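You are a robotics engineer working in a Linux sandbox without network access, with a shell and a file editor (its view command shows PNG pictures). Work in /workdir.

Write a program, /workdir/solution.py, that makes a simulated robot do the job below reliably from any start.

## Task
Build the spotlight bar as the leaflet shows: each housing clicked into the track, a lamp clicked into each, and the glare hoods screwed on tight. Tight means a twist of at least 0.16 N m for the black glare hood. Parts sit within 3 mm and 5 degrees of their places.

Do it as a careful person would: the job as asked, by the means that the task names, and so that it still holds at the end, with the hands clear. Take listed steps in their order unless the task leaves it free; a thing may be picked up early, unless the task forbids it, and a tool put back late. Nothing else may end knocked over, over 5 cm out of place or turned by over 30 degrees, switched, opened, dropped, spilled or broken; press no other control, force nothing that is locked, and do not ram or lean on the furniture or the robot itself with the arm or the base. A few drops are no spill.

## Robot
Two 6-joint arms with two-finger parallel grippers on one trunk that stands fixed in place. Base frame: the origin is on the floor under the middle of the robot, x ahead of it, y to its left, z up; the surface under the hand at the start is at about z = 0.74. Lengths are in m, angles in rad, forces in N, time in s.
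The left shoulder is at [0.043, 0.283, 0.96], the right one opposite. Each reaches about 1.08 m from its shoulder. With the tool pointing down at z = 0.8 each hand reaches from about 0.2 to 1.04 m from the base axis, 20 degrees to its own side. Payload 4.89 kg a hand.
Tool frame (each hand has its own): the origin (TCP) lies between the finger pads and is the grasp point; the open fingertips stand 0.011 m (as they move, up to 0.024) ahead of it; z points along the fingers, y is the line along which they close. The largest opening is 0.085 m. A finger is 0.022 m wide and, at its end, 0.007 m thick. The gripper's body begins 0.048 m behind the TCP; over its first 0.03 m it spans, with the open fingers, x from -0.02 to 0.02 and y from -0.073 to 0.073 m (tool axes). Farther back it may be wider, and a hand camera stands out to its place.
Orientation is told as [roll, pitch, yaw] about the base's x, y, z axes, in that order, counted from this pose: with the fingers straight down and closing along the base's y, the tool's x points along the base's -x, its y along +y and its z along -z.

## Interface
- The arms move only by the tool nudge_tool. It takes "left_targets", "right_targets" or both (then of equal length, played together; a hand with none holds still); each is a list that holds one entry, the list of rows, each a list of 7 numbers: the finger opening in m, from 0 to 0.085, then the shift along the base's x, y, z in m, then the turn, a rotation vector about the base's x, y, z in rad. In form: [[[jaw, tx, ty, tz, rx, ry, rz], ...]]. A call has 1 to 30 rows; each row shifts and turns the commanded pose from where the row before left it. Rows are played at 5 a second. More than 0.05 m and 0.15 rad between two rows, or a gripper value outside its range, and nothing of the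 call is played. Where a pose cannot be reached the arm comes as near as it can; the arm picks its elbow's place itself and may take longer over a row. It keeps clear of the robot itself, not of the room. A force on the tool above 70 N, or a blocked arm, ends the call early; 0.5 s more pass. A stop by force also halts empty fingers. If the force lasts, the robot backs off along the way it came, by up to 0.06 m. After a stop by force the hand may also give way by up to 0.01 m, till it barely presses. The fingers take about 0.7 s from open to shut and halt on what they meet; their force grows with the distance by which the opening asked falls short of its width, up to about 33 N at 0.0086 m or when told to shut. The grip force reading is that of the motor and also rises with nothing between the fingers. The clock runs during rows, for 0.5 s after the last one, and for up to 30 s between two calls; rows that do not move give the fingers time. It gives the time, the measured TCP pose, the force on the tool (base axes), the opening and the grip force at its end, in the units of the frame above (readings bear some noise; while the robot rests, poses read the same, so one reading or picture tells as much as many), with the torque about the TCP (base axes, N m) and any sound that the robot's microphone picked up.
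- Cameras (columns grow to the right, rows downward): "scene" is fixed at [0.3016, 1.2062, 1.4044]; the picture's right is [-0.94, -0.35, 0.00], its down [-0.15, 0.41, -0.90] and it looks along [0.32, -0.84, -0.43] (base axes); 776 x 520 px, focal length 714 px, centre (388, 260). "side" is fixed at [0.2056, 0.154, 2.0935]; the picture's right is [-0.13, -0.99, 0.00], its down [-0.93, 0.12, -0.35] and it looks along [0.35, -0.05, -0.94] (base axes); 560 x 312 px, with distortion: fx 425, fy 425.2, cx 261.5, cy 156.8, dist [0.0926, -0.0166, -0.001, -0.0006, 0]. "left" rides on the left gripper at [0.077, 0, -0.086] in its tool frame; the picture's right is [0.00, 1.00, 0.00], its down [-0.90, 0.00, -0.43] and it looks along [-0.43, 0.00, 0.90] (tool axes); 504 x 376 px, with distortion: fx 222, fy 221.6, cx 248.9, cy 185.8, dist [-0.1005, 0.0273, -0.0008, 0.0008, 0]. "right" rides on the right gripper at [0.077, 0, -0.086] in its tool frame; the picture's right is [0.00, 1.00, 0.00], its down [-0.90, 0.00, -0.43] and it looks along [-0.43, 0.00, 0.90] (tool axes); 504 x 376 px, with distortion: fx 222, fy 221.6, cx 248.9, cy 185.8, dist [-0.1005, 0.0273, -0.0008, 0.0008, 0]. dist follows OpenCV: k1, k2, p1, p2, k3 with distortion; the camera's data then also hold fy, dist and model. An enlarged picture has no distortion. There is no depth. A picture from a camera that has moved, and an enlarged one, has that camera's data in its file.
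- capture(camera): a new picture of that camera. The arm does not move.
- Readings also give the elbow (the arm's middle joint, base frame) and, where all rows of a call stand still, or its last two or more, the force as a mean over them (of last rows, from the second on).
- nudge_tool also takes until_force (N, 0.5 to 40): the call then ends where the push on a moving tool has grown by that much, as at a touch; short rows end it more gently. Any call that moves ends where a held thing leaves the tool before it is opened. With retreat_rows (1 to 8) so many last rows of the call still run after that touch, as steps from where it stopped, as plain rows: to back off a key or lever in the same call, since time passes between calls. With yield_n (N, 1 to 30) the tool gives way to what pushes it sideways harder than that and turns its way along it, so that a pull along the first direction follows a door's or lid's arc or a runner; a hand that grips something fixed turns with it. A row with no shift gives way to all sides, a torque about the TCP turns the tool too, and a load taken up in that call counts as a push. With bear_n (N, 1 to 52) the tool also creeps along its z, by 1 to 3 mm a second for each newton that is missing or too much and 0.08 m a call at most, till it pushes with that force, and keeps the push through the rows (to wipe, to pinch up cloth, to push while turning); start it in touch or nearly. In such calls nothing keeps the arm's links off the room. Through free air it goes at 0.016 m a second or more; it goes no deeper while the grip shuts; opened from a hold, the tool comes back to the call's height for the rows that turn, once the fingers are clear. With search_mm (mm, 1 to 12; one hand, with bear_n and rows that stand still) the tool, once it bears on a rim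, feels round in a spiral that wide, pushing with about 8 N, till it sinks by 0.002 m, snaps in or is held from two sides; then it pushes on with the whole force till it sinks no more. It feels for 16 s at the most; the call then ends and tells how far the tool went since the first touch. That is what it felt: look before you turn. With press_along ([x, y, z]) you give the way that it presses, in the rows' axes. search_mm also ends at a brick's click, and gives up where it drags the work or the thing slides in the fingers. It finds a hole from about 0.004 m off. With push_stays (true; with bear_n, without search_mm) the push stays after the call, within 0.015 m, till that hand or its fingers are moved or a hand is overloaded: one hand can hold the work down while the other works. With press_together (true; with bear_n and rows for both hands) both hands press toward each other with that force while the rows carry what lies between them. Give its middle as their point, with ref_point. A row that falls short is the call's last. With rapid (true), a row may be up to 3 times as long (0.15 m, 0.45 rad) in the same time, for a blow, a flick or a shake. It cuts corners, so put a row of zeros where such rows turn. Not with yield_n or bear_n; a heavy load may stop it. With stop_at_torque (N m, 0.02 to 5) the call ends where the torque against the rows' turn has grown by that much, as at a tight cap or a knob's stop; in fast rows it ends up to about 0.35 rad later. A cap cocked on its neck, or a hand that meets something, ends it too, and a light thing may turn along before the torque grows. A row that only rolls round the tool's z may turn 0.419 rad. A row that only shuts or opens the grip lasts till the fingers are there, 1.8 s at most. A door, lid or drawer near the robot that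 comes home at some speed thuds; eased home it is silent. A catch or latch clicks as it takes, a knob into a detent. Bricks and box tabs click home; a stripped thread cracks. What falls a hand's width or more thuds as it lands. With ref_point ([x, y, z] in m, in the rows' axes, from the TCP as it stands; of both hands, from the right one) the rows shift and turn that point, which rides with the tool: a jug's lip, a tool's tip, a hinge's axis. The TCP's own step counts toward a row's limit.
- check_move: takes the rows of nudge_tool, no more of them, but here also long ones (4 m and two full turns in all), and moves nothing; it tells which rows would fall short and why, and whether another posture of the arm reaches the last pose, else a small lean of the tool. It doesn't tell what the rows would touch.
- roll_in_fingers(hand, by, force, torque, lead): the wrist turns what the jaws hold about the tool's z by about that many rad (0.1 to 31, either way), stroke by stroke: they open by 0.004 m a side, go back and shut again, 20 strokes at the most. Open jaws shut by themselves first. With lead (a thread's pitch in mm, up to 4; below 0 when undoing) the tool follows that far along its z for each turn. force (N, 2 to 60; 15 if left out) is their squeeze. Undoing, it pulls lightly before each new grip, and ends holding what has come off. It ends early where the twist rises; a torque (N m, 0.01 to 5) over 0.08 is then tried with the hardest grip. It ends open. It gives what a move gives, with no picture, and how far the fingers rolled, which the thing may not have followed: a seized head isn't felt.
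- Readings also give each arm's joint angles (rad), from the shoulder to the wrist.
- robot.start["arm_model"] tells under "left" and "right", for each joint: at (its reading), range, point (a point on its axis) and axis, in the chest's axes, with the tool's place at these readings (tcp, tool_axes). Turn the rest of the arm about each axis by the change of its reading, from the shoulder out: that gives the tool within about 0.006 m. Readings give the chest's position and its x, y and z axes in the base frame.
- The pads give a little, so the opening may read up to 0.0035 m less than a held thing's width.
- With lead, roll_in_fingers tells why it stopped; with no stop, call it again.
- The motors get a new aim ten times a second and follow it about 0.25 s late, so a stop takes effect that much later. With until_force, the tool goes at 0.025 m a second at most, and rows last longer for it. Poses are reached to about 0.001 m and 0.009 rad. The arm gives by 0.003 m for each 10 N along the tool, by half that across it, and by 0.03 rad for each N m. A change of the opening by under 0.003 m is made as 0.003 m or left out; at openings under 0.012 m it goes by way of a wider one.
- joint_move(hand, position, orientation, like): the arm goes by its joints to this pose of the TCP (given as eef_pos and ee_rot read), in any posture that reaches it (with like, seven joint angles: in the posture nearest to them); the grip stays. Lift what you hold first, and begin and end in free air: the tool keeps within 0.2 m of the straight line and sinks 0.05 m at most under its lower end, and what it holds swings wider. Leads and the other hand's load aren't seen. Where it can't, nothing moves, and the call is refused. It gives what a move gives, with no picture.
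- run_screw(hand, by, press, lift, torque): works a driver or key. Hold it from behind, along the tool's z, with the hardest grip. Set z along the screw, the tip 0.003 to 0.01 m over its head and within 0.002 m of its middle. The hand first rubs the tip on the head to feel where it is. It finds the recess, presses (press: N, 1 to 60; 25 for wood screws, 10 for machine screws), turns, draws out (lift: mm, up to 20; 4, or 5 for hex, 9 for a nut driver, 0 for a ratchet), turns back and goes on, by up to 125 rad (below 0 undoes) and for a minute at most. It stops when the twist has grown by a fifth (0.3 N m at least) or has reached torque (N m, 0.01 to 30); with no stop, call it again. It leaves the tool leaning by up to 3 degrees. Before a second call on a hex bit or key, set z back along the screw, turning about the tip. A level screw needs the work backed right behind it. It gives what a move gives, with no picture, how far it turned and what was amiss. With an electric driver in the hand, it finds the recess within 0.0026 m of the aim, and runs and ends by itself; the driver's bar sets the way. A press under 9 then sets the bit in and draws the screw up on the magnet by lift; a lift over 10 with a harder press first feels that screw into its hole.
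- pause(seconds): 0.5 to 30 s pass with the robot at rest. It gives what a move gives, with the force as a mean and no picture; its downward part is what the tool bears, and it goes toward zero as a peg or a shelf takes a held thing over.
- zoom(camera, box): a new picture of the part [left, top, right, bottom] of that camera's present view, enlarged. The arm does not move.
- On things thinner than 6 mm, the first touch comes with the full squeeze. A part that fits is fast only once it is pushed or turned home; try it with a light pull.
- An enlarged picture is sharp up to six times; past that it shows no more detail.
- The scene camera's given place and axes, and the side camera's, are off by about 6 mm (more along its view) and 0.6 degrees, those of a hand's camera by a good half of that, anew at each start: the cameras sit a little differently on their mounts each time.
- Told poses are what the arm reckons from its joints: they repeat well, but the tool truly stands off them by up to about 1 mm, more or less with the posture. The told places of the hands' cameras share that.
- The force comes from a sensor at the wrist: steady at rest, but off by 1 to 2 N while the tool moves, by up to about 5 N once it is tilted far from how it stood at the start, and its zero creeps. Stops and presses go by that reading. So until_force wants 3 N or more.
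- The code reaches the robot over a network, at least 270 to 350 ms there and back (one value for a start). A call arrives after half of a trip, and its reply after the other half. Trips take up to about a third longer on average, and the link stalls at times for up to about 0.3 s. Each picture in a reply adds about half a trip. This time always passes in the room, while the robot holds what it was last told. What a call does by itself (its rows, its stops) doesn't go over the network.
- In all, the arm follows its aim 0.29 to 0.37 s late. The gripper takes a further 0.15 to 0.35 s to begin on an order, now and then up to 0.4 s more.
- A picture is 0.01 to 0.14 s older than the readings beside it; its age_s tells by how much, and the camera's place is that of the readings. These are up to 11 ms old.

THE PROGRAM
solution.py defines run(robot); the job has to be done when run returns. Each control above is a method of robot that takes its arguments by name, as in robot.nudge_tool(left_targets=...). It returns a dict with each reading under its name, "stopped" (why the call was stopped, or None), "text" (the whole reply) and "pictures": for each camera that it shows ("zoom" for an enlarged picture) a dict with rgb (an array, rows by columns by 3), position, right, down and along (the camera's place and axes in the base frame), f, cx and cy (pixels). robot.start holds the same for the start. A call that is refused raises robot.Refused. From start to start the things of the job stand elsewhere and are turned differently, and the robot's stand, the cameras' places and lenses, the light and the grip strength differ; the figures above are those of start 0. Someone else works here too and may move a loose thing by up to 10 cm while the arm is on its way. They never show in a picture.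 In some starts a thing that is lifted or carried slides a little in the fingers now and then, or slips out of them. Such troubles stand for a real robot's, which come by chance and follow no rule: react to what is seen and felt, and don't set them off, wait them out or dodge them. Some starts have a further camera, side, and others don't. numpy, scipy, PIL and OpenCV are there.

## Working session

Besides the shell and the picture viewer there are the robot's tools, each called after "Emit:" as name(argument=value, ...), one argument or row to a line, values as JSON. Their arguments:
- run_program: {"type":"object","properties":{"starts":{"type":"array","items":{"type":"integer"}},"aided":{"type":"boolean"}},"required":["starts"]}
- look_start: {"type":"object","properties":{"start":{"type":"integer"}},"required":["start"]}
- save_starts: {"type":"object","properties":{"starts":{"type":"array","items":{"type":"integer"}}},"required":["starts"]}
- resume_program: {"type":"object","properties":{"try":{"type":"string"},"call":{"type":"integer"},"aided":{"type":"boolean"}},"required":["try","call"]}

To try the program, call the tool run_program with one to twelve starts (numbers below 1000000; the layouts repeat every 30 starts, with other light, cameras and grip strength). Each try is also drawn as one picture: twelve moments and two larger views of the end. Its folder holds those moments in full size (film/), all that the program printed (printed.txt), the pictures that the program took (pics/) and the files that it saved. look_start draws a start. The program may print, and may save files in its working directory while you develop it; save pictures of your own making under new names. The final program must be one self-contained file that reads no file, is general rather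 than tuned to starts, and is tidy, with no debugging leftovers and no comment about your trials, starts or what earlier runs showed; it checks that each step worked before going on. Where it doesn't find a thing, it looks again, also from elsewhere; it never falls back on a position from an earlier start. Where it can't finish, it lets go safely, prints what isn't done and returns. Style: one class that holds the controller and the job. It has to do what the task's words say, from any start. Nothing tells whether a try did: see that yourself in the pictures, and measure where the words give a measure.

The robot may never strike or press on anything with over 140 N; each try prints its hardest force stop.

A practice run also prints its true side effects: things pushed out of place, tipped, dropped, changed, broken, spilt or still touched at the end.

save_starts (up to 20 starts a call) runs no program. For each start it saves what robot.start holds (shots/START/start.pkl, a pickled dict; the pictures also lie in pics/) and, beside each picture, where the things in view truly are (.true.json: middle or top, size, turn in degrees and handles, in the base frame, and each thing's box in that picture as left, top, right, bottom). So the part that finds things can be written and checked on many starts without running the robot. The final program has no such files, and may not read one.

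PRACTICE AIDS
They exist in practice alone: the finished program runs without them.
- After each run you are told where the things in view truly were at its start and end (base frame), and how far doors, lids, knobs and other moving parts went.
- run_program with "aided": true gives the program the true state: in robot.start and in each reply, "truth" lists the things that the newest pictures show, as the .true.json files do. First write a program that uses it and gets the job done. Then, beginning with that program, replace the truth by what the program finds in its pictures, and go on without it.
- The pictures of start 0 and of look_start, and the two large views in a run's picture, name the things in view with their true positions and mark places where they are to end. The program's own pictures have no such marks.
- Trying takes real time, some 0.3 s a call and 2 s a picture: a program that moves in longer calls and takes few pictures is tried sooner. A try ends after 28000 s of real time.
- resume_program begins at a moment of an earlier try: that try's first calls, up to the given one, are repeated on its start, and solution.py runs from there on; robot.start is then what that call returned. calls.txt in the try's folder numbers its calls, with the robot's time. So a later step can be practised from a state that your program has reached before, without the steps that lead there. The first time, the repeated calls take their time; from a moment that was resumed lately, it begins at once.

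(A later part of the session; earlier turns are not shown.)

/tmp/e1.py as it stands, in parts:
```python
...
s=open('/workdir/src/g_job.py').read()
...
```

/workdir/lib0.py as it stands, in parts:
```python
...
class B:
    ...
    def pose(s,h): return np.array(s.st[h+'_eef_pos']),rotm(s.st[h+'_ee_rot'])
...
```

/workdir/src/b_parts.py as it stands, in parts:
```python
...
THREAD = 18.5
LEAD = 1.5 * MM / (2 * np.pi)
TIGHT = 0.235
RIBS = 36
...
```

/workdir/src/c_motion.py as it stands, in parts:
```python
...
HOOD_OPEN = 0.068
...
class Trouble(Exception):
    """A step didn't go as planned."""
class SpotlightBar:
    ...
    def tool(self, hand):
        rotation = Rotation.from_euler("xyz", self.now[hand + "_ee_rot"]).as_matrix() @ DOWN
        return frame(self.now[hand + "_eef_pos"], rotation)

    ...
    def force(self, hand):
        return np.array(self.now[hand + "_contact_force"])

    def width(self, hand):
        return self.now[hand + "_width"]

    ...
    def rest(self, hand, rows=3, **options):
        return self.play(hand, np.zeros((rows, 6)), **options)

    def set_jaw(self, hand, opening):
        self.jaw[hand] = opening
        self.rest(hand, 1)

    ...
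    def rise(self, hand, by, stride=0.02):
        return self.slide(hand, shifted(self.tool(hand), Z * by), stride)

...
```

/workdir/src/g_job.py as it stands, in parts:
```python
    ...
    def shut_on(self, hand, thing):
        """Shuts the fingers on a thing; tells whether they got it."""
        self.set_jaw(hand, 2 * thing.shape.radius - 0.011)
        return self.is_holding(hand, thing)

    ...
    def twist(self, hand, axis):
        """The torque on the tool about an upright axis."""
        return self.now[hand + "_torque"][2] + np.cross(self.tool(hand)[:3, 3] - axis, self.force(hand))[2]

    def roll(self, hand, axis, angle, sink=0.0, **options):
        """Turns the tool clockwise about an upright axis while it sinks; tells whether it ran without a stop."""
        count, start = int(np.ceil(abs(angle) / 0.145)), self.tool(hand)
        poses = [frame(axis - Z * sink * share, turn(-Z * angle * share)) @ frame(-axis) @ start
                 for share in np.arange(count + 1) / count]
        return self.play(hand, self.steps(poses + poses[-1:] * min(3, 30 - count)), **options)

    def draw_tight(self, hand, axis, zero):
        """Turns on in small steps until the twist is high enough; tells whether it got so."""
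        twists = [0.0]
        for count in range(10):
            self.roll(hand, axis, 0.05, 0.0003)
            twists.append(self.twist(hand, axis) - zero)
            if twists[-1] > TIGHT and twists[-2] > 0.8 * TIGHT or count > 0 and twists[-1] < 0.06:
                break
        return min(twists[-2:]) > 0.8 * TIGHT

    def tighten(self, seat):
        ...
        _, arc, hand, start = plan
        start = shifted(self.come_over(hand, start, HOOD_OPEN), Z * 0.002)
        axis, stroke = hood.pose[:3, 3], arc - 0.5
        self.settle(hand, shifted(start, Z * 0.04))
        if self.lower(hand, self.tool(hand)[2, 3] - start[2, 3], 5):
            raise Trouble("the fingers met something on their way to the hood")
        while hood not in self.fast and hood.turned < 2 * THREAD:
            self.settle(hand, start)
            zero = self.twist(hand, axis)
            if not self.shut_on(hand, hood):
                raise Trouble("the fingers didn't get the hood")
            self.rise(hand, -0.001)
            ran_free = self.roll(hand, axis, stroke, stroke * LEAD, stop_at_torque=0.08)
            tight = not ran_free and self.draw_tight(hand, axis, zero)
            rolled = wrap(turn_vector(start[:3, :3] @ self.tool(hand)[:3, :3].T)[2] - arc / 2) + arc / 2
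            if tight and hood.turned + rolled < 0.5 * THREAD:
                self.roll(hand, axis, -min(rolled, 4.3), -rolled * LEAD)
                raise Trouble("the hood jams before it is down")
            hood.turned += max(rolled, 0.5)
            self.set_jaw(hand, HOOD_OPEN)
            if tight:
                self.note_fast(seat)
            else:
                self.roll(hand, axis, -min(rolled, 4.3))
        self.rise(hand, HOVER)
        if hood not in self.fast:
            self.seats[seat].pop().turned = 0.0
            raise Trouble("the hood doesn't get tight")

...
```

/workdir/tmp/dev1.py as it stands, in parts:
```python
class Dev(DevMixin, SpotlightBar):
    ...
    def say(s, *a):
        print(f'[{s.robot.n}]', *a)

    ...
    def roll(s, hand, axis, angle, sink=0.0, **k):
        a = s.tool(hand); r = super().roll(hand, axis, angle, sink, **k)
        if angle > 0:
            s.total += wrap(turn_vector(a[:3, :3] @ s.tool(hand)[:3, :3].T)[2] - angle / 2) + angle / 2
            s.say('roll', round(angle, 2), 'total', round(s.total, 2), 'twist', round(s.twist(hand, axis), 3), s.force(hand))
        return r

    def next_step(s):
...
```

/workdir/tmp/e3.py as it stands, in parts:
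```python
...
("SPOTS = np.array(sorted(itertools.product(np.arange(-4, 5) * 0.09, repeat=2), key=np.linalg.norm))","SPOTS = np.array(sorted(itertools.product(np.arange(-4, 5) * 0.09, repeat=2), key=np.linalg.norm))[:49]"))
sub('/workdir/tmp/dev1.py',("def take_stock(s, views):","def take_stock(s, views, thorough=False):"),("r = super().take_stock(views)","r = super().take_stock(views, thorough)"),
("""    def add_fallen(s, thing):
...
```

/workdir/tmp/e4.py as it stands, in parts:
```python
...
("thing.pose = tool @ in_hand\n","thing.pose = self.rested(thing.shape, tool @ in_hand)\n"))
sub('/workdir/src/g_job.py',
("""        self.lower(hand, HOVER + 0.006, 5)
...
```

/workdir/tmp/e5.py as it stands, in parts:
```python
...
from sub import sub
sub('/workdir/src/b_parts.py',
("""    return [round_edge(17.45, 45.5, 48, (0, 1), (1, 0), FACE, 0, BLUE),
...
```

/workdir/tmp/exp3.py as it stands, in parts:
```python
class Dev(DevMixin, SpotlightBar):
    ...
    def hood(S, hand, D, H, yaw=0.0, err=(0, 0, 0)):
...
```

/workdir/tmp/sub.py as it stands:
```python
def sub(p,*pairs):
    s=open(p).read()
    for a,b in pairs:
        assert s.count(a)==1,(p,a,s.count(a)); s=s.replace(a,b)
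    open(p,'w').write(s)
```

```bash
cd /workdir && for s in 610 640; do echo == $s; grep -n "TIGHTEN\|roll\|RECOVER" runs/033_start$s/log.txt | cut -c1-120; done
```

```text
== 610
67:[155] TIGHTEN 0
69:[165] roll 3.99 total 3.99 twist 0.04 [-0.3 -1.1  0. ]
70:[172] roll 3.99 total 7.97 twist 0.06 [0.2 2.  2.9]
71:[178] roll 3.99 total 11.96 twist 0.031 [-0.5 -3.2  0.7]
72:[184] roll 3.99 total 15.95 twist 0.01 [ 0.2 -0.6 -0.1]
73:[190] roll 3.99 total 18.45 twist -0.1 [-0.9 -1.2 -0.4]
74:[191] roll 0.05 total 18.49 twist 0.12 [-0.8 -0.9 -0.2]
75:[192] roll 0.05 total 18.54 twist 0.16 [-0.9 -1.   2.1]
76:[193] roll 0.05 total 18.59 twist 0.19 [-0.3 -0.9  2.4]
77:[194] roll 0.05 total 18.63 twist 0.22 [-0.1 -0.8  2.3]
78:[195] roll 0.05 total 18.68 twist 0.2 [-0.5 -1.   2.3]
79:[196] roll 0.05 total 18.73 twist 0.28 [-1.  -0.9  4.3]
88:[214] TIGHTEN 1
90:[222] roll 3.99 total 3.99 twist 0.049 [ 0.6  1.7 -0.1]
91:[228] roll 3.99 total 7.97 twist 0.03 [-0.1 -0.8 -0.1]
92:[234] roll 3.99 total 11.96 twist 0.05 [0.8 1.6 0.6]
93:[240] roll 3.99 total 15.95 twist 0.051 [-0.3 -1.3 -0.4]
94:[246] roll 3.99 total 18.44 twist -0.089 [-0.4 -1.3  0.4]
95:[247] roll 0.05 total 18.47 twist 0.131 [-0.2 -1.2  0.3]
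96:[248] roll 0.05 total 18.52 twist 0.161 [-0.4 -0.8  2.6]
97:[249] roll 0.05 total 18.58 twist 0.201 [ 0.2 -1.1  2.9]
98:[250] roll 0.05 total 18.62 twist 0.22 [-0.1 -0.9  2.2]
99:[251] roll 0.05 total 18.67 twist 0.251 [-0.1 -1.1  4.4]
107:[268] TIGHTEN 2
109:[276] roll 1.59 total 0.69 twist -0.029 [ 0.  -0.4  0.5]
110:[277] roll 0.05 total 0.73 twist 0.027 [ 0.5  0.7 -0.3]
111:[278] roll 0.05 total 0.78 twist 0.048 [0.2 0.7 2.1]
112:[279] roll 0.05 total 0.83 twist 0.04 [-0.7  0.1  2.3]
113:[280] roll 0.05 total 0.88 twist 0.039 [-0.2  0.5  1.7]
114:[281] roll 0.05 total 0.93 twist 0.063 [ 0.1 -1.1  1.9]
115:[282] roll 0.05 total 0.98 twist 0.072 [ 0.6 -0.9  3.5]
116:[283] roll 0.05 total 1.03 twist 0.09 [ 0.3 -0.1  3.9]
117:[284] roll 0.05 total 1.08 twist 0.059 [0.2 0.1 3. ]
118:[285] roll 0.05 total 1.13 twist 0.09 [-0.5  0.2  4.4]
119:[286] roll 0.05 total 1.18 twist 0.083 [-0.5 -0.8  4.3]
120:[292] roll 1.59 total 2.77 twist 0.061 [-0.4  0.2 -0.1]
121:[293] roll 0.05 total 2.81 twist 0.082 [-0.6 -0.1 -0.4]
122:[294] roll 0.05 total 2.87 twist 0.134 [-1.  -0.6  2.2]
123:[295] roll 0.05 total 2.91 twist 0.112 [-0.7  0.   1.9]
124:[296] roll 0.05 total 2.97 twist 0.121 [-0.3 -0.3  3.4]
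125:[297] roll 0.05 total 3.01 twist 0.142 [-0.6 -0.4  3. ]
126:[298] roll 0.05 total 3.07 twist 0.121 [-0.1 -0.6  4.7]
127:[299] roll 0.05 total 3.12 twist 0.092 [-0.6 -0.3  4. ]
128:[300] roll 0.05 total 3.17 twist 0.135 [-1.3 -0.5  4.4]
129:[301] roll 0.05 total 3.22 twist 0.136 [-1.5 -0.9  6.7]
130:[302] roll 0.05 total 3.27 twist 0.135 [-1.1 -1.5  6.8]
131:[309] roll 1.59 total 4.39 twist -0.013 [0.6 0.7 0.7]
132:[310] roll 0.05 total 4.43 twist 0.082 [-1.2 -0.1 -0.9]
133:[311] roll 0.05 total 4.48 twist 0.03 [-0.2  0.   2. ]
134:[312] roll 0.05 total 4.53 twist 0.072 [ 0.1 -1.   2.1]
135:[313] roll 0.05 total 4.58 twist 0.121 [ 0.2 -0.6  2. ]
136:[314] roll 0.05 total 4.63 twist 0.122 [-0.1 -0.6  2.3]
137:[315] roll 0.05 total 4.68 twist 0.068 [0.4 0.6 3.7]
138:[316] roll 0.05 total 4.73 twist 0.07 [-0.3  0.3  4. ]
139:[317] roll 0.05 total 4.78 twist 0.081 [ 0.  -0.3  4.1]
140:[318] roll 0.05 total 4.83 twist 0.071 [ 0.1 -0.8  6.3]
141:[319] roll 0.05 total 4.88 twist 0.089 [-0.5  1.3  5.8]
142:[326] roll 1.59 total 5.82 twist -0.016 [ 0.2 -1.6  0.6]
143:[327] roll 0.05 total 5.87 twist 0.059 [-0.3  0.4 -0.8]
144:[328] roll 0.05 total 5.92 twist 0.03 [0.  0.1 1.9]
145:[329] roll 0.05 total 5.96 twist 0.049 [0.3 0.4 2. ]
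146:[330] roll 0.05 total 6.02 twist 0.079 [0.1 0.3 2.2]
147:[331] roll 0.05 total 6.07 twist 0.08 [ 0.  -0.1  3.9]
148:[332] roll 0.05 total 6.11 twist 0.04 [ 0.  -0.2  4. ]
149:[333] roll 0.05 total 6.17 twist 0.072 [ 0.2 -1.3  3.4]
150:[334] roll 0.05 total 6.22 twist 0.05 [-0.2  0.1  3.6]
151:[335] roll 0.05 total 6.26 twist 0.06 [-0.5  0.7  5.7]
152:[336] roll 0.05 total 6.32 twist 0.101 [-0.2 -0.4  4.9]
153:[342] roll 1.59 total 7.86 twist 0.018 [1.  0.3 1.7]
154:[343] roll 0.05 total 7.9 twist 0.102 [-0.6 -0.3  0. ]
155:[344] roll 0.05 total 7.95 twist 0.133 [-1.1 -0.6  2.7]
156:[345] roll 0.05 total 8.0 twist 0.101 [ 0.  -1.3  2.3]
157:[346] roll 0.05 total 8.05 twist 0.113 [-1.  -0.2  2.8]
158:[347] roll 0.05 total 8.1 twist 0.111 [-0.2 -0.4  3.3]
159:[348] roll 0.05 total 8.15 twist 0.132 [-0.8  0.1  5.1]
160:[349] roll 0.05 total 8.2 twist 0.162 [-0.7 -0.5  4.5]
161:[350] roll 0.05 total 8.25 twist 0.102 [-0.6 -0.3  3.8]
162:[351] roll 0.05 total 8.3 twist 0.072 [-0.9  0.1  5.9]
163:[352] roll 0.05 total 8.35 twist 0.113 [-1.1 -1.   6.4]
164:[360] roll 1.59 total 9.56 twist -0.008 [ 0.4 -1.3  0.3]
165:[361] roll 0.05 total 9.6 twist 0.051 [-0.3 -0.3  0. ]
166:[362] roll 0.05 total 9.65 twist 0.08 [ 0.3 -0.3  2.1]
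167:[363] roll 0.05 total 9.7 twist 0.092 [-1.   0.   2.6]
168:[364] roll 0.05 total 9.75 twist 0.048 [0.4 0.7 2.6]
169:[365] roll 0.05 total 9.8 twist 0.06 [ 0.3 -0.1  2. ]
170:[366] roll 0.05 total 9.85 twist 0.082 [-0.5 -0.4  4.2]
171:[367] roll 0.05 total 9.9 twist 0.083 [-0.3 -1.2  4.5]
172:[368] roll 0.05 total 9.95 twist 0.103 [-0.7 -1.1  3.3]
173:[369] roll 0.05 total 10.0 twist 0.062 [-0.6 -0.3  5.1]
174:[370] roll 0.05 total 10.05 twist 0.101 [-0.3 -0.4  5.3]
175:[376] roll 1.59 total 11.57 twist 0.011 [ 0.3 -0.7  1. ]
176:[377] roll 0.05 total 11.62 twist 0.113 [-1.1 -0.2 -0.5]
177:[378] roll 0.05 total 11.67 twist 0.103 [-0.8 -0.6  1.8]
178:[379] roll 0.05 total 11.72 twist 0.101 [-0.3  0.   2.1]
179:[380] roll 0.05 total 11.77 twist 0.112 [-0.5 -0.1  1.9]
180:[381] roll 0.05 total 11.82 twist 0.079 [0.2 0.1 2.8]
181:[382] roll 0.05 total 11.87 twist 0.08 [-0.3  0.5  4.8]
182:[383] roll 0.05 total 11.92 twist 0.11 [ 0.1 -0.2  4.5]
183:[384] roll 0.05 total 11.97 twist 0.113 [-0.8 -0.7  3.9]
184:[385] roll 0.05 total 12.02 twist 0.071 [ 0.  -0.8  6.2]
185:[386] roll 0.05 total 12.07 twist 0.114 [-1.  -0.9  6.4]
186:[392] roll 1.59 total 13.56 twist 0.012 [-0.7 -0.1  0. ]
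187:[393] roll 0.05 total 13.6 twist 0.051 [ 0.  -0.4 -0.9]
188:[394] roll 0.05 total 13.65 twist 0.073 [-0.6 -0.7  1.1]
189:[395] roll 0.05 total 13.7 twist 0.103 [-0.4 -1.1  2.3]
190:[396] roll 0.05 total 13.75 twist 0.111 [ 0.1 -0.8  2.4]
191:[397] roll 0.05 total 13.8 twist 0.092 [-0.4 -0.7  2.3]
192:[398] roll 0.05 total 13.85 twist 0.122 [-0.3 -0.8  4.6]
193:[399] roll 0.05 total 13.9 twist 0.102 [-0.6  0.   5.2]
194:[400] roll 0.05 total 13.95 twist 0.092 [-0.4 -0.8  4.5]
195:[401] roll 0.05 total 14.0 twist 0.126 [-1.7 -0.9  5.3]
196:[402] roll 0.05 total 14.05 twist 0.119 [-2.8 -0.3  5.1]
197:[408] roll 1.59 total 15.48 twist 0.001 [ 0.3 -0.9  0.5]
198:[409] roll 0.05 total 15.53 twist 0.102 [-0.2 -0.6 -0.6]
199:[410] roll 0.05 total 15.58 twist 0.113 [-0.1 -1.5  2.4]
200:[411] roll 0.05 total 15.63 twist 0.081 [ 0.2 -0.8  1.9]
201:[412] roll 0.05 total 15.68 twist 0.081 [ 0.3 -1.3  2.5]
202:[413] roll 0.05 total 15.73 twist 0.058 [0.7 0.1 2.3]
203:[414] roll 0.05 total 15.78 twist 0.081 [-0.4  0.1  3.6]
204:[415] roll 0.05 total 15.83 twist 0.111 [ 0.  -0.4  4.9]
205:[416] roll 0.05 total 15.88 twist 0.121 [-0.3  0.1  3.1]
206:[417] roll 0.05 total 15.93 twist 0.091 [ 0.  -0.6  5.2]
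207:[418] roll 0.05 total 15.98 twist 0.112 [-0.2 -1.2  5.6]
208:[425] roll 1.59 total 17.18 twist -0.042 [ 0.5  0.7 -0.3]
209:[426] roll 0.05 total 17.22 twist 0.071 [-0.3 -0.2 -0.4]
210:[427] roll 0.05 total 17.28 twist 0.07 [ 0.  -0.2  1.9]
211:[428] roll 0.05 total 17.33 twist 0.049 [ 1.  -0.5  2.3]
212:[434] roll 1.59 total 18.33 twist -0.018 [ 0.5 -1.   0.2]
213:[435] roll 0.05 total 18.37 twist 0.122 [-0.5 -0.5 -1. ]
214:[436] roll 0.05 total 18.43 twist 0.142 [ 0.2 -0.9  2.2]
215:[437] roll 0.05 total 18.47 twist 0.151 [ 0.3 -0.6  1.9]
216:[438] roll 0.05 total 18.52 twist 0.182 [ 0.2 -1.2  2.1]
217:[439] roll 0.05 total 18.57 twist 0.223 [ 0.1 -1.3  2.2]
== 640
62:[147] TIGHTEN 0
64:[155] roll 3.99 total 3.99 twist 0.0 [-0.2  0.7 -0.1]
65:[161] roll 3.99 total 7.97 twist -0.01 [-0.8  0.6 -0.1]
66:[168] roll 3.99 total 11.96 twist -0.03 [-0.9  0.1  0. ]
67:[174] roll 3.99 total 15.95 twist 0.01 [0.6 1.  2.7]
68:[180] roll 3.99 total 18.45 twist -0.12 [0.4 0.6 0.4]
69:[181] roll 0.05 total 18.49 twist 0.08 [-0.3  0.4 -0.3]
70:[182] roll 0.05 total 18.54 twist 0.13 [0.  1.  2.5]
71:[183] roll 0.05 total 18.59 twist 0.17 [-0.1  0.3  3. ]
72:[184] roll 0.05 total 18.64 twist 0.19 [-0.4  0.5  2.6]
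73:[185] roll 0.05 total 18.68 twist 0.21 [0.9 0.4 3.1]
82:[202] TIGHTEN 1
84:[211] roll 3.99 total 3.99 twist 0.01 [-0.1 -0.3  0.6]
85:[217] roll 3.99 total 7.98 twist 0.007 [2.9 2.8 0. ]
86:[223] roll 3.99 total 11.96 twist 0.022 [-2.6  2.   2.8]
87:[229] roll 3.99 total 15.95 twist -0.009 [-2.2 -0.6  0.5]
88:[235] roll 3.99 total 18.5 twist -0.15 [0.1 0.3 1. ]
89:[236] roll 0.05 total 18.54 twist 0.13 [-0.5  0.3  0.4]
90:[237] roll 0.05 total 18.59 twist 0.17 [-0.4  0.5  2.2]
91:[238] roll 0.05 total 18.64 twist 0.21 [-0.2 -0.1  3. ]
99:[256] TIGHTEN 2
101:[264] roll 1.59 total 1.6 twist -0.028 [-2.2  3.   1.7]
102:[270] roll 1.59 total 3.19 twist -0.038 [1.7 1.8 2.8]
103:[276] roll 1.59 total 4.79 twist -0.024 [0.6 1.1 2.3]
104:[282] roll 1.59 total 6.38 twist -0.033 [0.5 0.6 2.9]
105:[288] roll 1.59 total 7.97 twist -0.052 [3.9 2.  2.8]
106:[295] roll 1.59 total 9.57 twist -0.023 [0.8 0.2 2.6]
107:[301] roll 1.59 total 11.16 twist -0.073 [1.  0.3 0.1]
108:[307] roll 1.59 total 12.76 twist -0.013 [0.7 0.6 2.6]
109:[313] roll 1.59 total 14.35 twist -0.041 [3.  2.6 2.6]
110:[319] roll 1.59 total 15.95 twist -0.039 [ 3.8 -1.4  3. ]
111:[326] roll 1.59 total 17.54 twist -0.021 [-0.1  0.9  2. ]
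112:[332] roll 1.59 total 18.67 twist -0.319 [-2.4  0.5  1.2]
113:[333] roll 0.05 total 18.71 twist 0.211 [-0.3 -0.2 -0.5]
114:[334] roll 0.05 total 18.75 twist 0.25 [ 0.8 -0.3  1.8]
115:[335] roll 0.05 total 18.8 twist 0.251 [ 1.  -0.8  1.9]
116:[336] roll 0.05 total 18.84 twist 0.397 [0.9 0.4 2.5]
```

```bash
cd /workdir && sed -n '286,312p' runs/033_start610/tap.txt | cut -c1-250; echo; sed -n '325,340p' runs/033_start640/tap.txt | cut -c1-330; tail -32 runs/033_start640/printed.txt | cut -c1-220
```

```text
286 t=788.0 nudge_tool left {'rows': (4, 0.0378, [0.0001, 0.0001, -0.0003, -0.0, 0.0, -0.05])} -> p[0.8754, 0.0233, 0.8802] r[-0.007, -0.351, -0.508] F[-0.5, -0.8, 4.3] T[0.04, -0.03, 0.08] w0.0484 g32.1 stop=None []
287 t=790.1 nudge_tool left {'rows': (1, 0.068, [0.0, 0.0, 0.0, 0.0, 0.0, 0.0])} -> p[0.8754, 0.0233, 0.8803] r[-0.007, -0.351, -0.508] F[-0.9, -0.4, -0.9] T[0.01, -0.15, 0.06] w0.0683 g0.3 stop=None []
288 t=793.5 nudge_tool left {'rows': (12, 0.068, [-0.0, -0.0038, 0.0, -0.0, -0.0, 1.1799])} -> p[0.8757, 0.0195, 0.8774] r[-0.005, -0.347, 0.668] F[-0.2, 1.0, -0.4] T[-0.13, 0.02, -0.08] w0.0683 g0.0 stop=None []
289 t=795.1 nudge_tool left {'until_force': 8, 'rows': (3, 0.068, [0.0002, 0.0001, 0.0028, 0.0058, -0.0009, 0.0032])} -> p[0.8759, 0.0195, 0.8799] r[-0.002, -0.351, 0.674] F[-0.8, -0.2, -0.6] T[0.04, -0.07, -0.02] w0.0683 g0.0 stop=None []
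290 t=796.6 nudge_tool left {'rows': (1, 0.0378, [0.0, 0.0, 0.0, 0.0, 0.0, 0.0])} -> p[0.8758, 0.0195, 0.88] r[-0.002, -0.351, 0.674] F[-1.0, 0.2, -0.2] T[-0.01, -0.09, -0.05] w0.0473 g28.2 stop=None []
291 t=798.2 nudge_tool left {'rows': (3, 0.0378, [0.0, 0.0, -0.001, 0.0, 0.0, 0.0])} -> p[0.8758, 0.0195, 0.88] r[-0.002, -0.351, 0.674] F[-0.6, 0.2, 2.2] T[0.03, -0.07, -0.07] w0.0473 g28.6 stop=None []
292 t=801.7 nudge_tool left {'stop_at_torque': 0.08, 'rows': (14, 0.0378, [0.0006, 0.0043, -0.0004, 0.0, -0.0, -1.5944])} -> p[0.8763, 0.0243, 0.8797] r[-0.002, -0.352, -0.918] F[-0.4, 0.2, -0.1] T[0.06, -0.15, 0.06] w0.0473 g28.2 stop=stopped in row
293 t=803.5 nudge_tool left {'rows': (4, 0.0378, [0.0001, 0.0001, -0.0003, -0.0, 0.0, -0.05])} -> p[0.8764, 0.0244, 0.8797] r[-0.002, -0.351, -0.96] F[-0.6, -0.1, -0.4] T[-0.01, -0.09, 0.08] w0.0473 g28.5 stop=None []
294 t=805.3 nudge_tool left {'rows': (4, 0.0378, [0.0002, 0.0001, -0.0003, -0.0, -0.0, -0.05])} -> p[0.8766, 0.0245, 0.8797] r[-0.002, -0.351, -1.014] F[-1.0, -0.6, 2.2] T[0.05, -0.19, 0.13] w0.0473 g28.2 stop=None []
295 t=807.1 nudge_tool left {'rows': (4, 0.0378, [0.0002, 0.0001, -0.0003, -0.0, 0.0, -0.05])} -> p[0.8767, 0.0246, 0.8796] r[-0.002, -0.351, -1.061] F[-0.7, 0.0, 1.9] T[0.0, -0.13, 0.11] w0.0473 g28.3 stop=None []
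296 t=808.9 nudge_tool left {'rows': (4, 0.0378, [0.0002, 0.0001, -0.0003, 0.0, 0.0, -0.05])} -> p[0.8768, 0.0247, 0.8796] r[-0.002, -0.351, -1.115] F[-0.3, -0.3, 3.4] T[-0.01, -0.19, 0.12] w0.0473 g28.6 stop=None []
297 t=810.7 nudge_tool left {'rows': (4, 0.0378, [0.0002, 0.0001, -0.0003, -0.0, -0.0, -0.05])} -> p[0.877, 0.0246, 0.8795] r[-0.002, -0.351, -1.161] F[-0.6, -0.4, 3.0] T[0.08, -0.25, 0.14] w0.0473 g28.5 stop=None []
298 t=812.5 nudge_tool left {'rows': (4, 0.0378, [0.0002, 0.0001, -0.0003, -0.0, 0.0, -0.05])} -> p[0.8771, 0.0247, 0.8795] r[-0.002, -0.353, -1.215] F[-0.1, -0.6, 4.7] T[0.03, -0.13, 0.12] w0.0473 g28.0 stop=None []
299 t=814.3 nudge_tool left {'rows': (4, 0.0378, [0.0002, 0.0001, -0.0003, -0.0, -0.0, -0.05])} -> p[0.8773, 0.0248, 0.8795] r[-0.002, -0.353, -1.265] F[-0.6, -0.3, 4.0] T[-0.08, -0.14, 0.09] w0.0473 g28.0 stop=None []
300 t=816.1 nudge_tool left {'rows': (4, 0.0378, [0.0002, 0.0, -0.0003, -0.0, -0.0, -0.05])} -> p[0.8775, 0.0249, 0.8795] r[-0.002, -0.353, -1.312] F[-1.3, -0.5, 4.4] T[0.03, -0.15, 0.13] w0.0473 g27.9 stop=None []
301 t=817.8 nudge_tool left {'rows': (4, 0.0378, [0.0002, 0.0, -0.0003, 0.0, 0.0, -0.05])} -> p[0.8778, 0.0251, 0.8794] r[0.0, -0.354, -1.363] F[-1.5, -0.9, 6.7] T[0.02, -0.14, 0.13] w0.0473 g28.6 stop=None []
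302 t=819.6 nudge_tool left {'rows': (4, 0.0378, [0.0002, 0.0, -0.0003, -0.0, 0.0, -0.05])} -> p[0.878, 0.0252, 0.8794] r[0.0, -0.356, -1.412] F[-1.1, -1.5, 6.8] T[0.07, -0.08, 0.13] w0.0473 g28.6 stop=None []
303 t=822.0 nudge_tool left {'rows': (1, 0.068, [0.0, 0.0, 0.0, 0.0, 0.0, 0.0])} -> p[0.878, 0.0252, 0.8794] r[0.0, -0.356, -1.412] F[-0.6, -0.2, 0.1] T[0.07, -0.09, 0.07] w0.0683 g0.1 stop=None []
304 t=826.6 nudge_tool left {'rows': (18, 0.068, [-0.003, -0.0059, 0.0, -0.0, 0.0, 2.0814])} -> p[0.8749, 0.0189, 0.8764] r[-0.002, -0.349, 0.668] F[-0.5, 0.7, -0.4] T[-0.09, -0.04, -0.04] w0.0683 g0.1 stop=None []
305 t=828.2 nudge_tool left {'until_force': 8, 'rows': (3, 0.068, [0.001, 0.0007, 0.0038, 0.0023, -0.0011, 0.0021])} -> p[0.8763, 0.0203, 0.8805] r[-0.002, -0.349, 0.668] F[-0.5, 0.3, -0.6] T[-0.03, -0.05, -0.05] w0.0683 g0.1 stop=None []
306 t=829.8 nudge_tool left {'rows': (3, 0.068, [-0.0003, -0.0005, -0.0003, 0.0, 0.0, 0.0])} -> p[0.876, 0.0192, 0.8804] r[-0.002, -0.349, 0.668] F[-0.5, 0.5, -0.2] T[-0.08, -0.05, -0.07] w0.0683 g0.1 stop=None []
307 t=831.6 nudge_tool left {'rows': (1, 0.0378, [0.0, 0.0, 0.0, 0.0, 0.0, 0.0])} -> p[0.8759, 0.0194, 0.8805] r[-0.002, -0.349, 0.668] F[-1.3, 1.4, 0.3] T[-0.04, -0.03, -0.06] w0.0473 g31.5 stop=None []
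308 t=833.1 nudge_tool left {'rows': (3, 0.0378, [0.0, 0.0, -0.001, 0.0, 0.0, 0.0])} -> p[0.8759, 0.0194, 0.8805] r[-0.002, -0.351, 0.668] F[-0.3, 1.2, 2.2] T[-0.06, -0.06, -0.07] w0.0473 g31.5 stop=None []
309 t=835.9 nudge_tool left {'stop_at_torque': 0.08, 'rows': (14, 0.0378, [0.0004, 0.0043, -0.0004, -0.0, 0.0, -1.5944])} -> p[0.8754, 0.0229, 0.8802] r[-0.002, -0.351, -0.452] F[0.6, 0.7, 0.7] T[-0.05, -0.05, -0.01] w0.0473 g30.6 stop=stopped in row
310 t=837.6 nudge_tool left {'rows': (4, 0.0378, [0.0001, 0.0001, -0.0003, 0.0, -0.0, -0.05])} -> p[0.8755, 0.023, 0.8802] r[-0.002, -0.351, -0.501] F[-1.2, -0.1, -0.9] T[-0.02, -0.19, 0.08] w0.0473 g31.0 stop=None []
311 t=839.5 nudge_tool left {'rows': (4, 0.0378, [0.0001, 0.0001, -0.0003, 0.0, -0.0, -0.05])} -> p[0.8756, 0.0232, 0.8802] r[-0.002, -0.351, -0.548] F[-0.2, 0.0, 2.0] T[-0.07, -0.06, 0.03] w0.0473 g31.3 stop=None []
312 t=841.3 nudge_tool left {'rows': (4, 0.0378, [0.0001, 0.0001, -0.0003, -0.0, 0.0, -0.05])} -> p[0.8757, 0.0234, 0.8802] r[-0.002, -0.351, -0.6] F[0.1, -1.0, 2.1] T[-0.02, -0.09, 0.07] w0.0473 g30.9 stop=None []

325 t=870.1 nudge_tool left {'rows': (3, 0.0378, [0.0, 0.0, -0.001, 0.0, 0.0, 0.0])} -> p[0.8762, 0.0196, 0.8802] r[-0.005, -0.353, 0.674] F[0.2, 0.0, 2.2] T[0.05, 0.0, -0.02] w0.048 g27.4 stop=None []
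326 t=873.9 nudge_tool left {'stop_at_torque': 0.08, 'rows': (14, 0.0378, [0.0006, 0.0039, -0.0004, 0.0, 0.0, -1.5944])} -> p[0.8769, 0.0237, 0.8801] r[-0.007, -0.354, -0.925] F[-0.1, 0.9, 2.0] T[-0.22, -0.01, -0.02] w0.048 g27.2 stop=None []
327 t=875.6 nudge_tool left {'rows': (1, 0.068, [0.0, 0.0, 0.0, 0.0, 0.0, 0.0])} -> p[0.877, 0.0236, 0.879] r[-0.007, -0.354, -0.927] F[0.2, 0.9, -0.8] T[-0.15, 0.01, -0.05] w0.068 g0.0 stop=None []
328 t=879.3 nudge_tool left {'rows': (14, 0.068, [-0.0009, -0.0038, 0.0, 0.0, -0.0, 1.5941])} -> p[0.8756, 0.0198, 0.8786] r[-0.007, -0.358, 0.672] F[-0.2, -0.6, 0.4] T[0.08, 0.03, 0.03] w0.068 g0.0 stop=None []
329 t=880.9 nudge_tool left {'until_force': 8, 'rows': (3, 0.068, [0.0004, -0.0003, 0.0013, 0.0001, 0.0072, -0.0029])} -> p[0.8761, 0.0191, 0.8799] r[0.0, -0.351, 0.664] F[-0.2, -0.6, -0.5] T[0.1, -0.01, 0.03] w0.068 g0.1 stop=None []
330 t=882.4 nudge_tool left {'rows': (1, 0.0378, [0.0, 0.0, 0.0, 0.0, 0.0, 0.0])} -> p[0.876, 0.0192, 0.8802] r[0.0, -0.351, 0.664] F[-0.7, -0.2, 0.3] T[0.15, 0.03, 0.05] w0.0485 g27.3 stop=None []
331 t=883.9 nudge_tool left {'rows': (3, 0.0378, [0.0, 0.0, -0.001, 0.0, 0.0, 0.0])} -> p[0.8759, 0.0192, 0.8802] r[0.0, -0.351, 0.664] F[0.2, -0.3, 2.3] T[0.14, 0.02, 0.03] w0.0485 g27.7 stop=None []
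332 t=886.6 nudge_tool left {'stop_at_torque': 0.08, 'rows': (14, 0.0378, [0.0005, 0.0046, -0.0004, -0.0, 0.0, -1.5944])} -> p[0.8753, 0.0223, 0.8801] r[0.0, -0.353, -0.466] F[-2.4, 0.5, 1.2] T[-0.08, 0.03, -0.32] w0.0485 g27.5 stop=stopped in row 10 (left hand): the torque grew by the amount asked; the commanded pose is now the
333 t=888.4 nudge_tool left {'rows': (4, 0.0378, [0.0001, 0.0002, -0.0003, -0.0, -0.0, -0.05])} -> p[0.8755, 0.0225, 0.8801] r[-0.002, -0.353, -0.496] F[-0.3, -0.2, -0.5] T[-0.13, 0.09, 0.21] w0.0485 g28.0 stop=None []
334 t=890.1 nudge_tool left {'rows': (4, 0.0378, [0.0001, 0.0001, -0.0003, -0.0, 0.0, -0.05])} -> p[0.8756, 0.0226, 0.8801] r[-0.003, -0.352, -0.541] F[0.8, -0.3, 1.8] T[-0.07, 0.1, 0.25] w0.0485 g27.5 stop=None []
335 t=891.9 nudge_tool left {'rows': (4, 0.0378, [0.0001, 0.0001, -0.0003, -0.0, 0.0, -0.05])} -> p[0.8757, 0.0228, 0.88] r[-0.005, -0.353, -0.586] F[1.0, -0.8, 1.9] T[-0.13, 0.07, 0.25] w0.0485 g27.6 stop=None []
336 t=893.6 nudge_tool left {'rows': (4, 0.0378, [0.0001, 0.0001, -0.0003, 0.0, -0.0, -0.05])} -> p[0.8754, 0.0233, 0.8799] r[-0.002, -0.353, -0.635] F[0.9, 0.4, 2.5] T[-0.08, 0.07, 0.4] w0.048 g26.9 stop=None []
337 t=895.3 nudge_tool left {'rows': (1, 0.068, [0.0, 0.0, 0.0, 0.0, 0.0, 0.0])} -> p[0.8761, 0.0226, 0.8786] r[-0.004, -0.352, -0.655] F[-0.1, 0.9, -1.2] T[-0.14, -0.04, -0.04] w0.068 g0.1 stop=None []
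338 t=897.5 nudge_tool left {'rows': (6, 0.068, [0.0, 0.0, 0.07, 0.0, 0.0, 0.0])} -> p[0.8757, 0.023, 0.9488] r[-0.002, -0.352, -0.655] F[0.5, 0.9, -0.6] T[-0.13, 0.07, -0.07] w0.068 g0.1 stop=None []
339 t=903.3 nudge_tool left {'rows': (24, 0.068, [-0.4757, 0.537, 0.1312, 0.1259, 0.348, 0.6419])} -> p[0.399, 0.5608, 1.0791] r[0.002, -0.002, 0.002] F[0.8, 0.3, -0.4] T[-0.03, 0.12, 0.0] w0.068 g0.1 stop=None []
fast 9 calls 339 real 1304 | 
```

```bash
cd /workdir && cp -r src src_ctx9a && python3 - <<'EOF'
import sys; sys.path.insert(0,'tmp')
from sub import sub
sub('src/g_job.py',
('''        """The torque on the tool about an upright axis."""
        return self.now[hand + "_torque"][2] + np.cross(self.tool(hand)[:3, 3] - axis, self.force(hand))[2]
''','''        """The torque on the tool about an upright axis, as the mean of a few readings at rest."""
        readings = []
        for _ in range(3):
            self.rest(hand, 1)
            lever = self.tool(hand)[:3, 3] - axis
            readings.append(self.now[hand + "_torque"][2] + np.cross(lever, self.force(hand))[2])
        return np.mean(readings)
'''),
('''    def draw_tight(self, hand, axis, zero):
        """Turns on in small steps until the twist is high enough; tells whether it got so."""
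        twists = [0.0]
        for count in range(10):
            self.roll(hand, axis, 0.05, 0.0003)
            twists.append(self.twist(hand, axis) - zero)
            if twists[-1] > TIGHT and twists[-2] > 0.8 * TIGHT or count > 0 and twists[-1] < 0.06:
                break
        return min(twists[-2:]) > 0.8 * TIGHT
''','''    def grip_hood(self, hand, hood):
        if not self.shut_on(hand, hood):
            raise Trouble("the fingers didn't get the hood")

    def draw_tight(self, hand, hood):
        """Turns a hood on in small steps until its twist is high enough and lets go; tells whether it got so.
        The sensor's zero shifts with the pose, so the twist is counted from readings with open fingers."""
        axis = hood.pose[:3, 3]
        zero = twist = self.twist(hand, axis)
        self.grip_hood(hand, hood)
        for count in range(10):
            self.roll(hand, axis, 0.05, 0.0003)
            twist = self.twist(hand, axis)
            if twist - zero > TIGHT or count > 0 and twist - zero < 0.07:
                break
        self.set_jaw(hand, HOOD_OPEN)
        return twist - self.twist(hand, axis) > 0.85 * TIGHT
'''),
('''            zero = self.twist(hand, axis)
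            if not self.shut_on(hand, hood):
                raise Trouble("the fingers didn't get the hood")
            self.rise(hand, -0.001)
            ran_free = self.roll(hand, axis, stroke, stroke * LEAD, stop_at_torque=0.08)
            tight = not ran_free and self.draw_tight(hand, axis, zero)
''','''            self.grip_hood(hand, hood)
            self.rise(hand, -0.001)
            ran_free = self.roll(hand, axis, stroke, stroke * LEAD, stop_at_torque=0.08)
            self.set_jaw(hand, HOOD_OPEN)
            tight = not ran_free and self.draw_tight(hand, hood)
'''),
('''            if tight and hood.turned + rolled < 0.5 * THREAD:
                self.roll(''','''            if tight and hood.turned + rolled < 0.5 * THREAD:
                self.grip_hood(hand, hood)
                self.roll('''),
('''            hood.turned += max(rolled, 0.5)
            self.set_jaw(hand, HOOD_OPEN)
''','''            hood.turned += max(rolled, 0.5)
'''))
sub('src/b_parts.py',('TIGHT = 0.235','TIGHT = 0.23'))
sub('tmp/dev1.py',
("""'twist', round(s.twist(hand, axis), 3), s.force(hand))
        return r
""","""'ran', r, s.force(hand))
        return r

    def twist(s, hand, axis):
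        r = super().twist(hand, axis); s.say('twist', round(r, 3), 'held' if s.width(hand) < 0.055 else 'open'); return r

    def draw_tight(s, hand, hood):
        r = super().draw_tight(hand, hood); s.say('drawn', r); return r
"""))
EOF
grep -n "draw_tight\|def roll" -A4 tmp/mock.py | head -30; ./mk.sh tmp/dev1.py
```

```text
32:    def roll(s,*a,**k):
33-        super().roll(*a,**k)
34-        for t in s.known('hood'): t.turned=10*(t in s.built())
35-        return not k
36:    def draw_tight(s,*a): return True
37-    def tighten(s,seat):
38-        p=s.cheapest(s.swing(h,seat) for h in HANDS); s.log.append('[%s%.1f/%.1f]'%(p[2][0],p[1],np.arccos(-p[3][2,2])) if p else '[none]'); super().tighten(seat)
39-    def travel(s,h,g):
40-        ok=super().travel(h,g)
```

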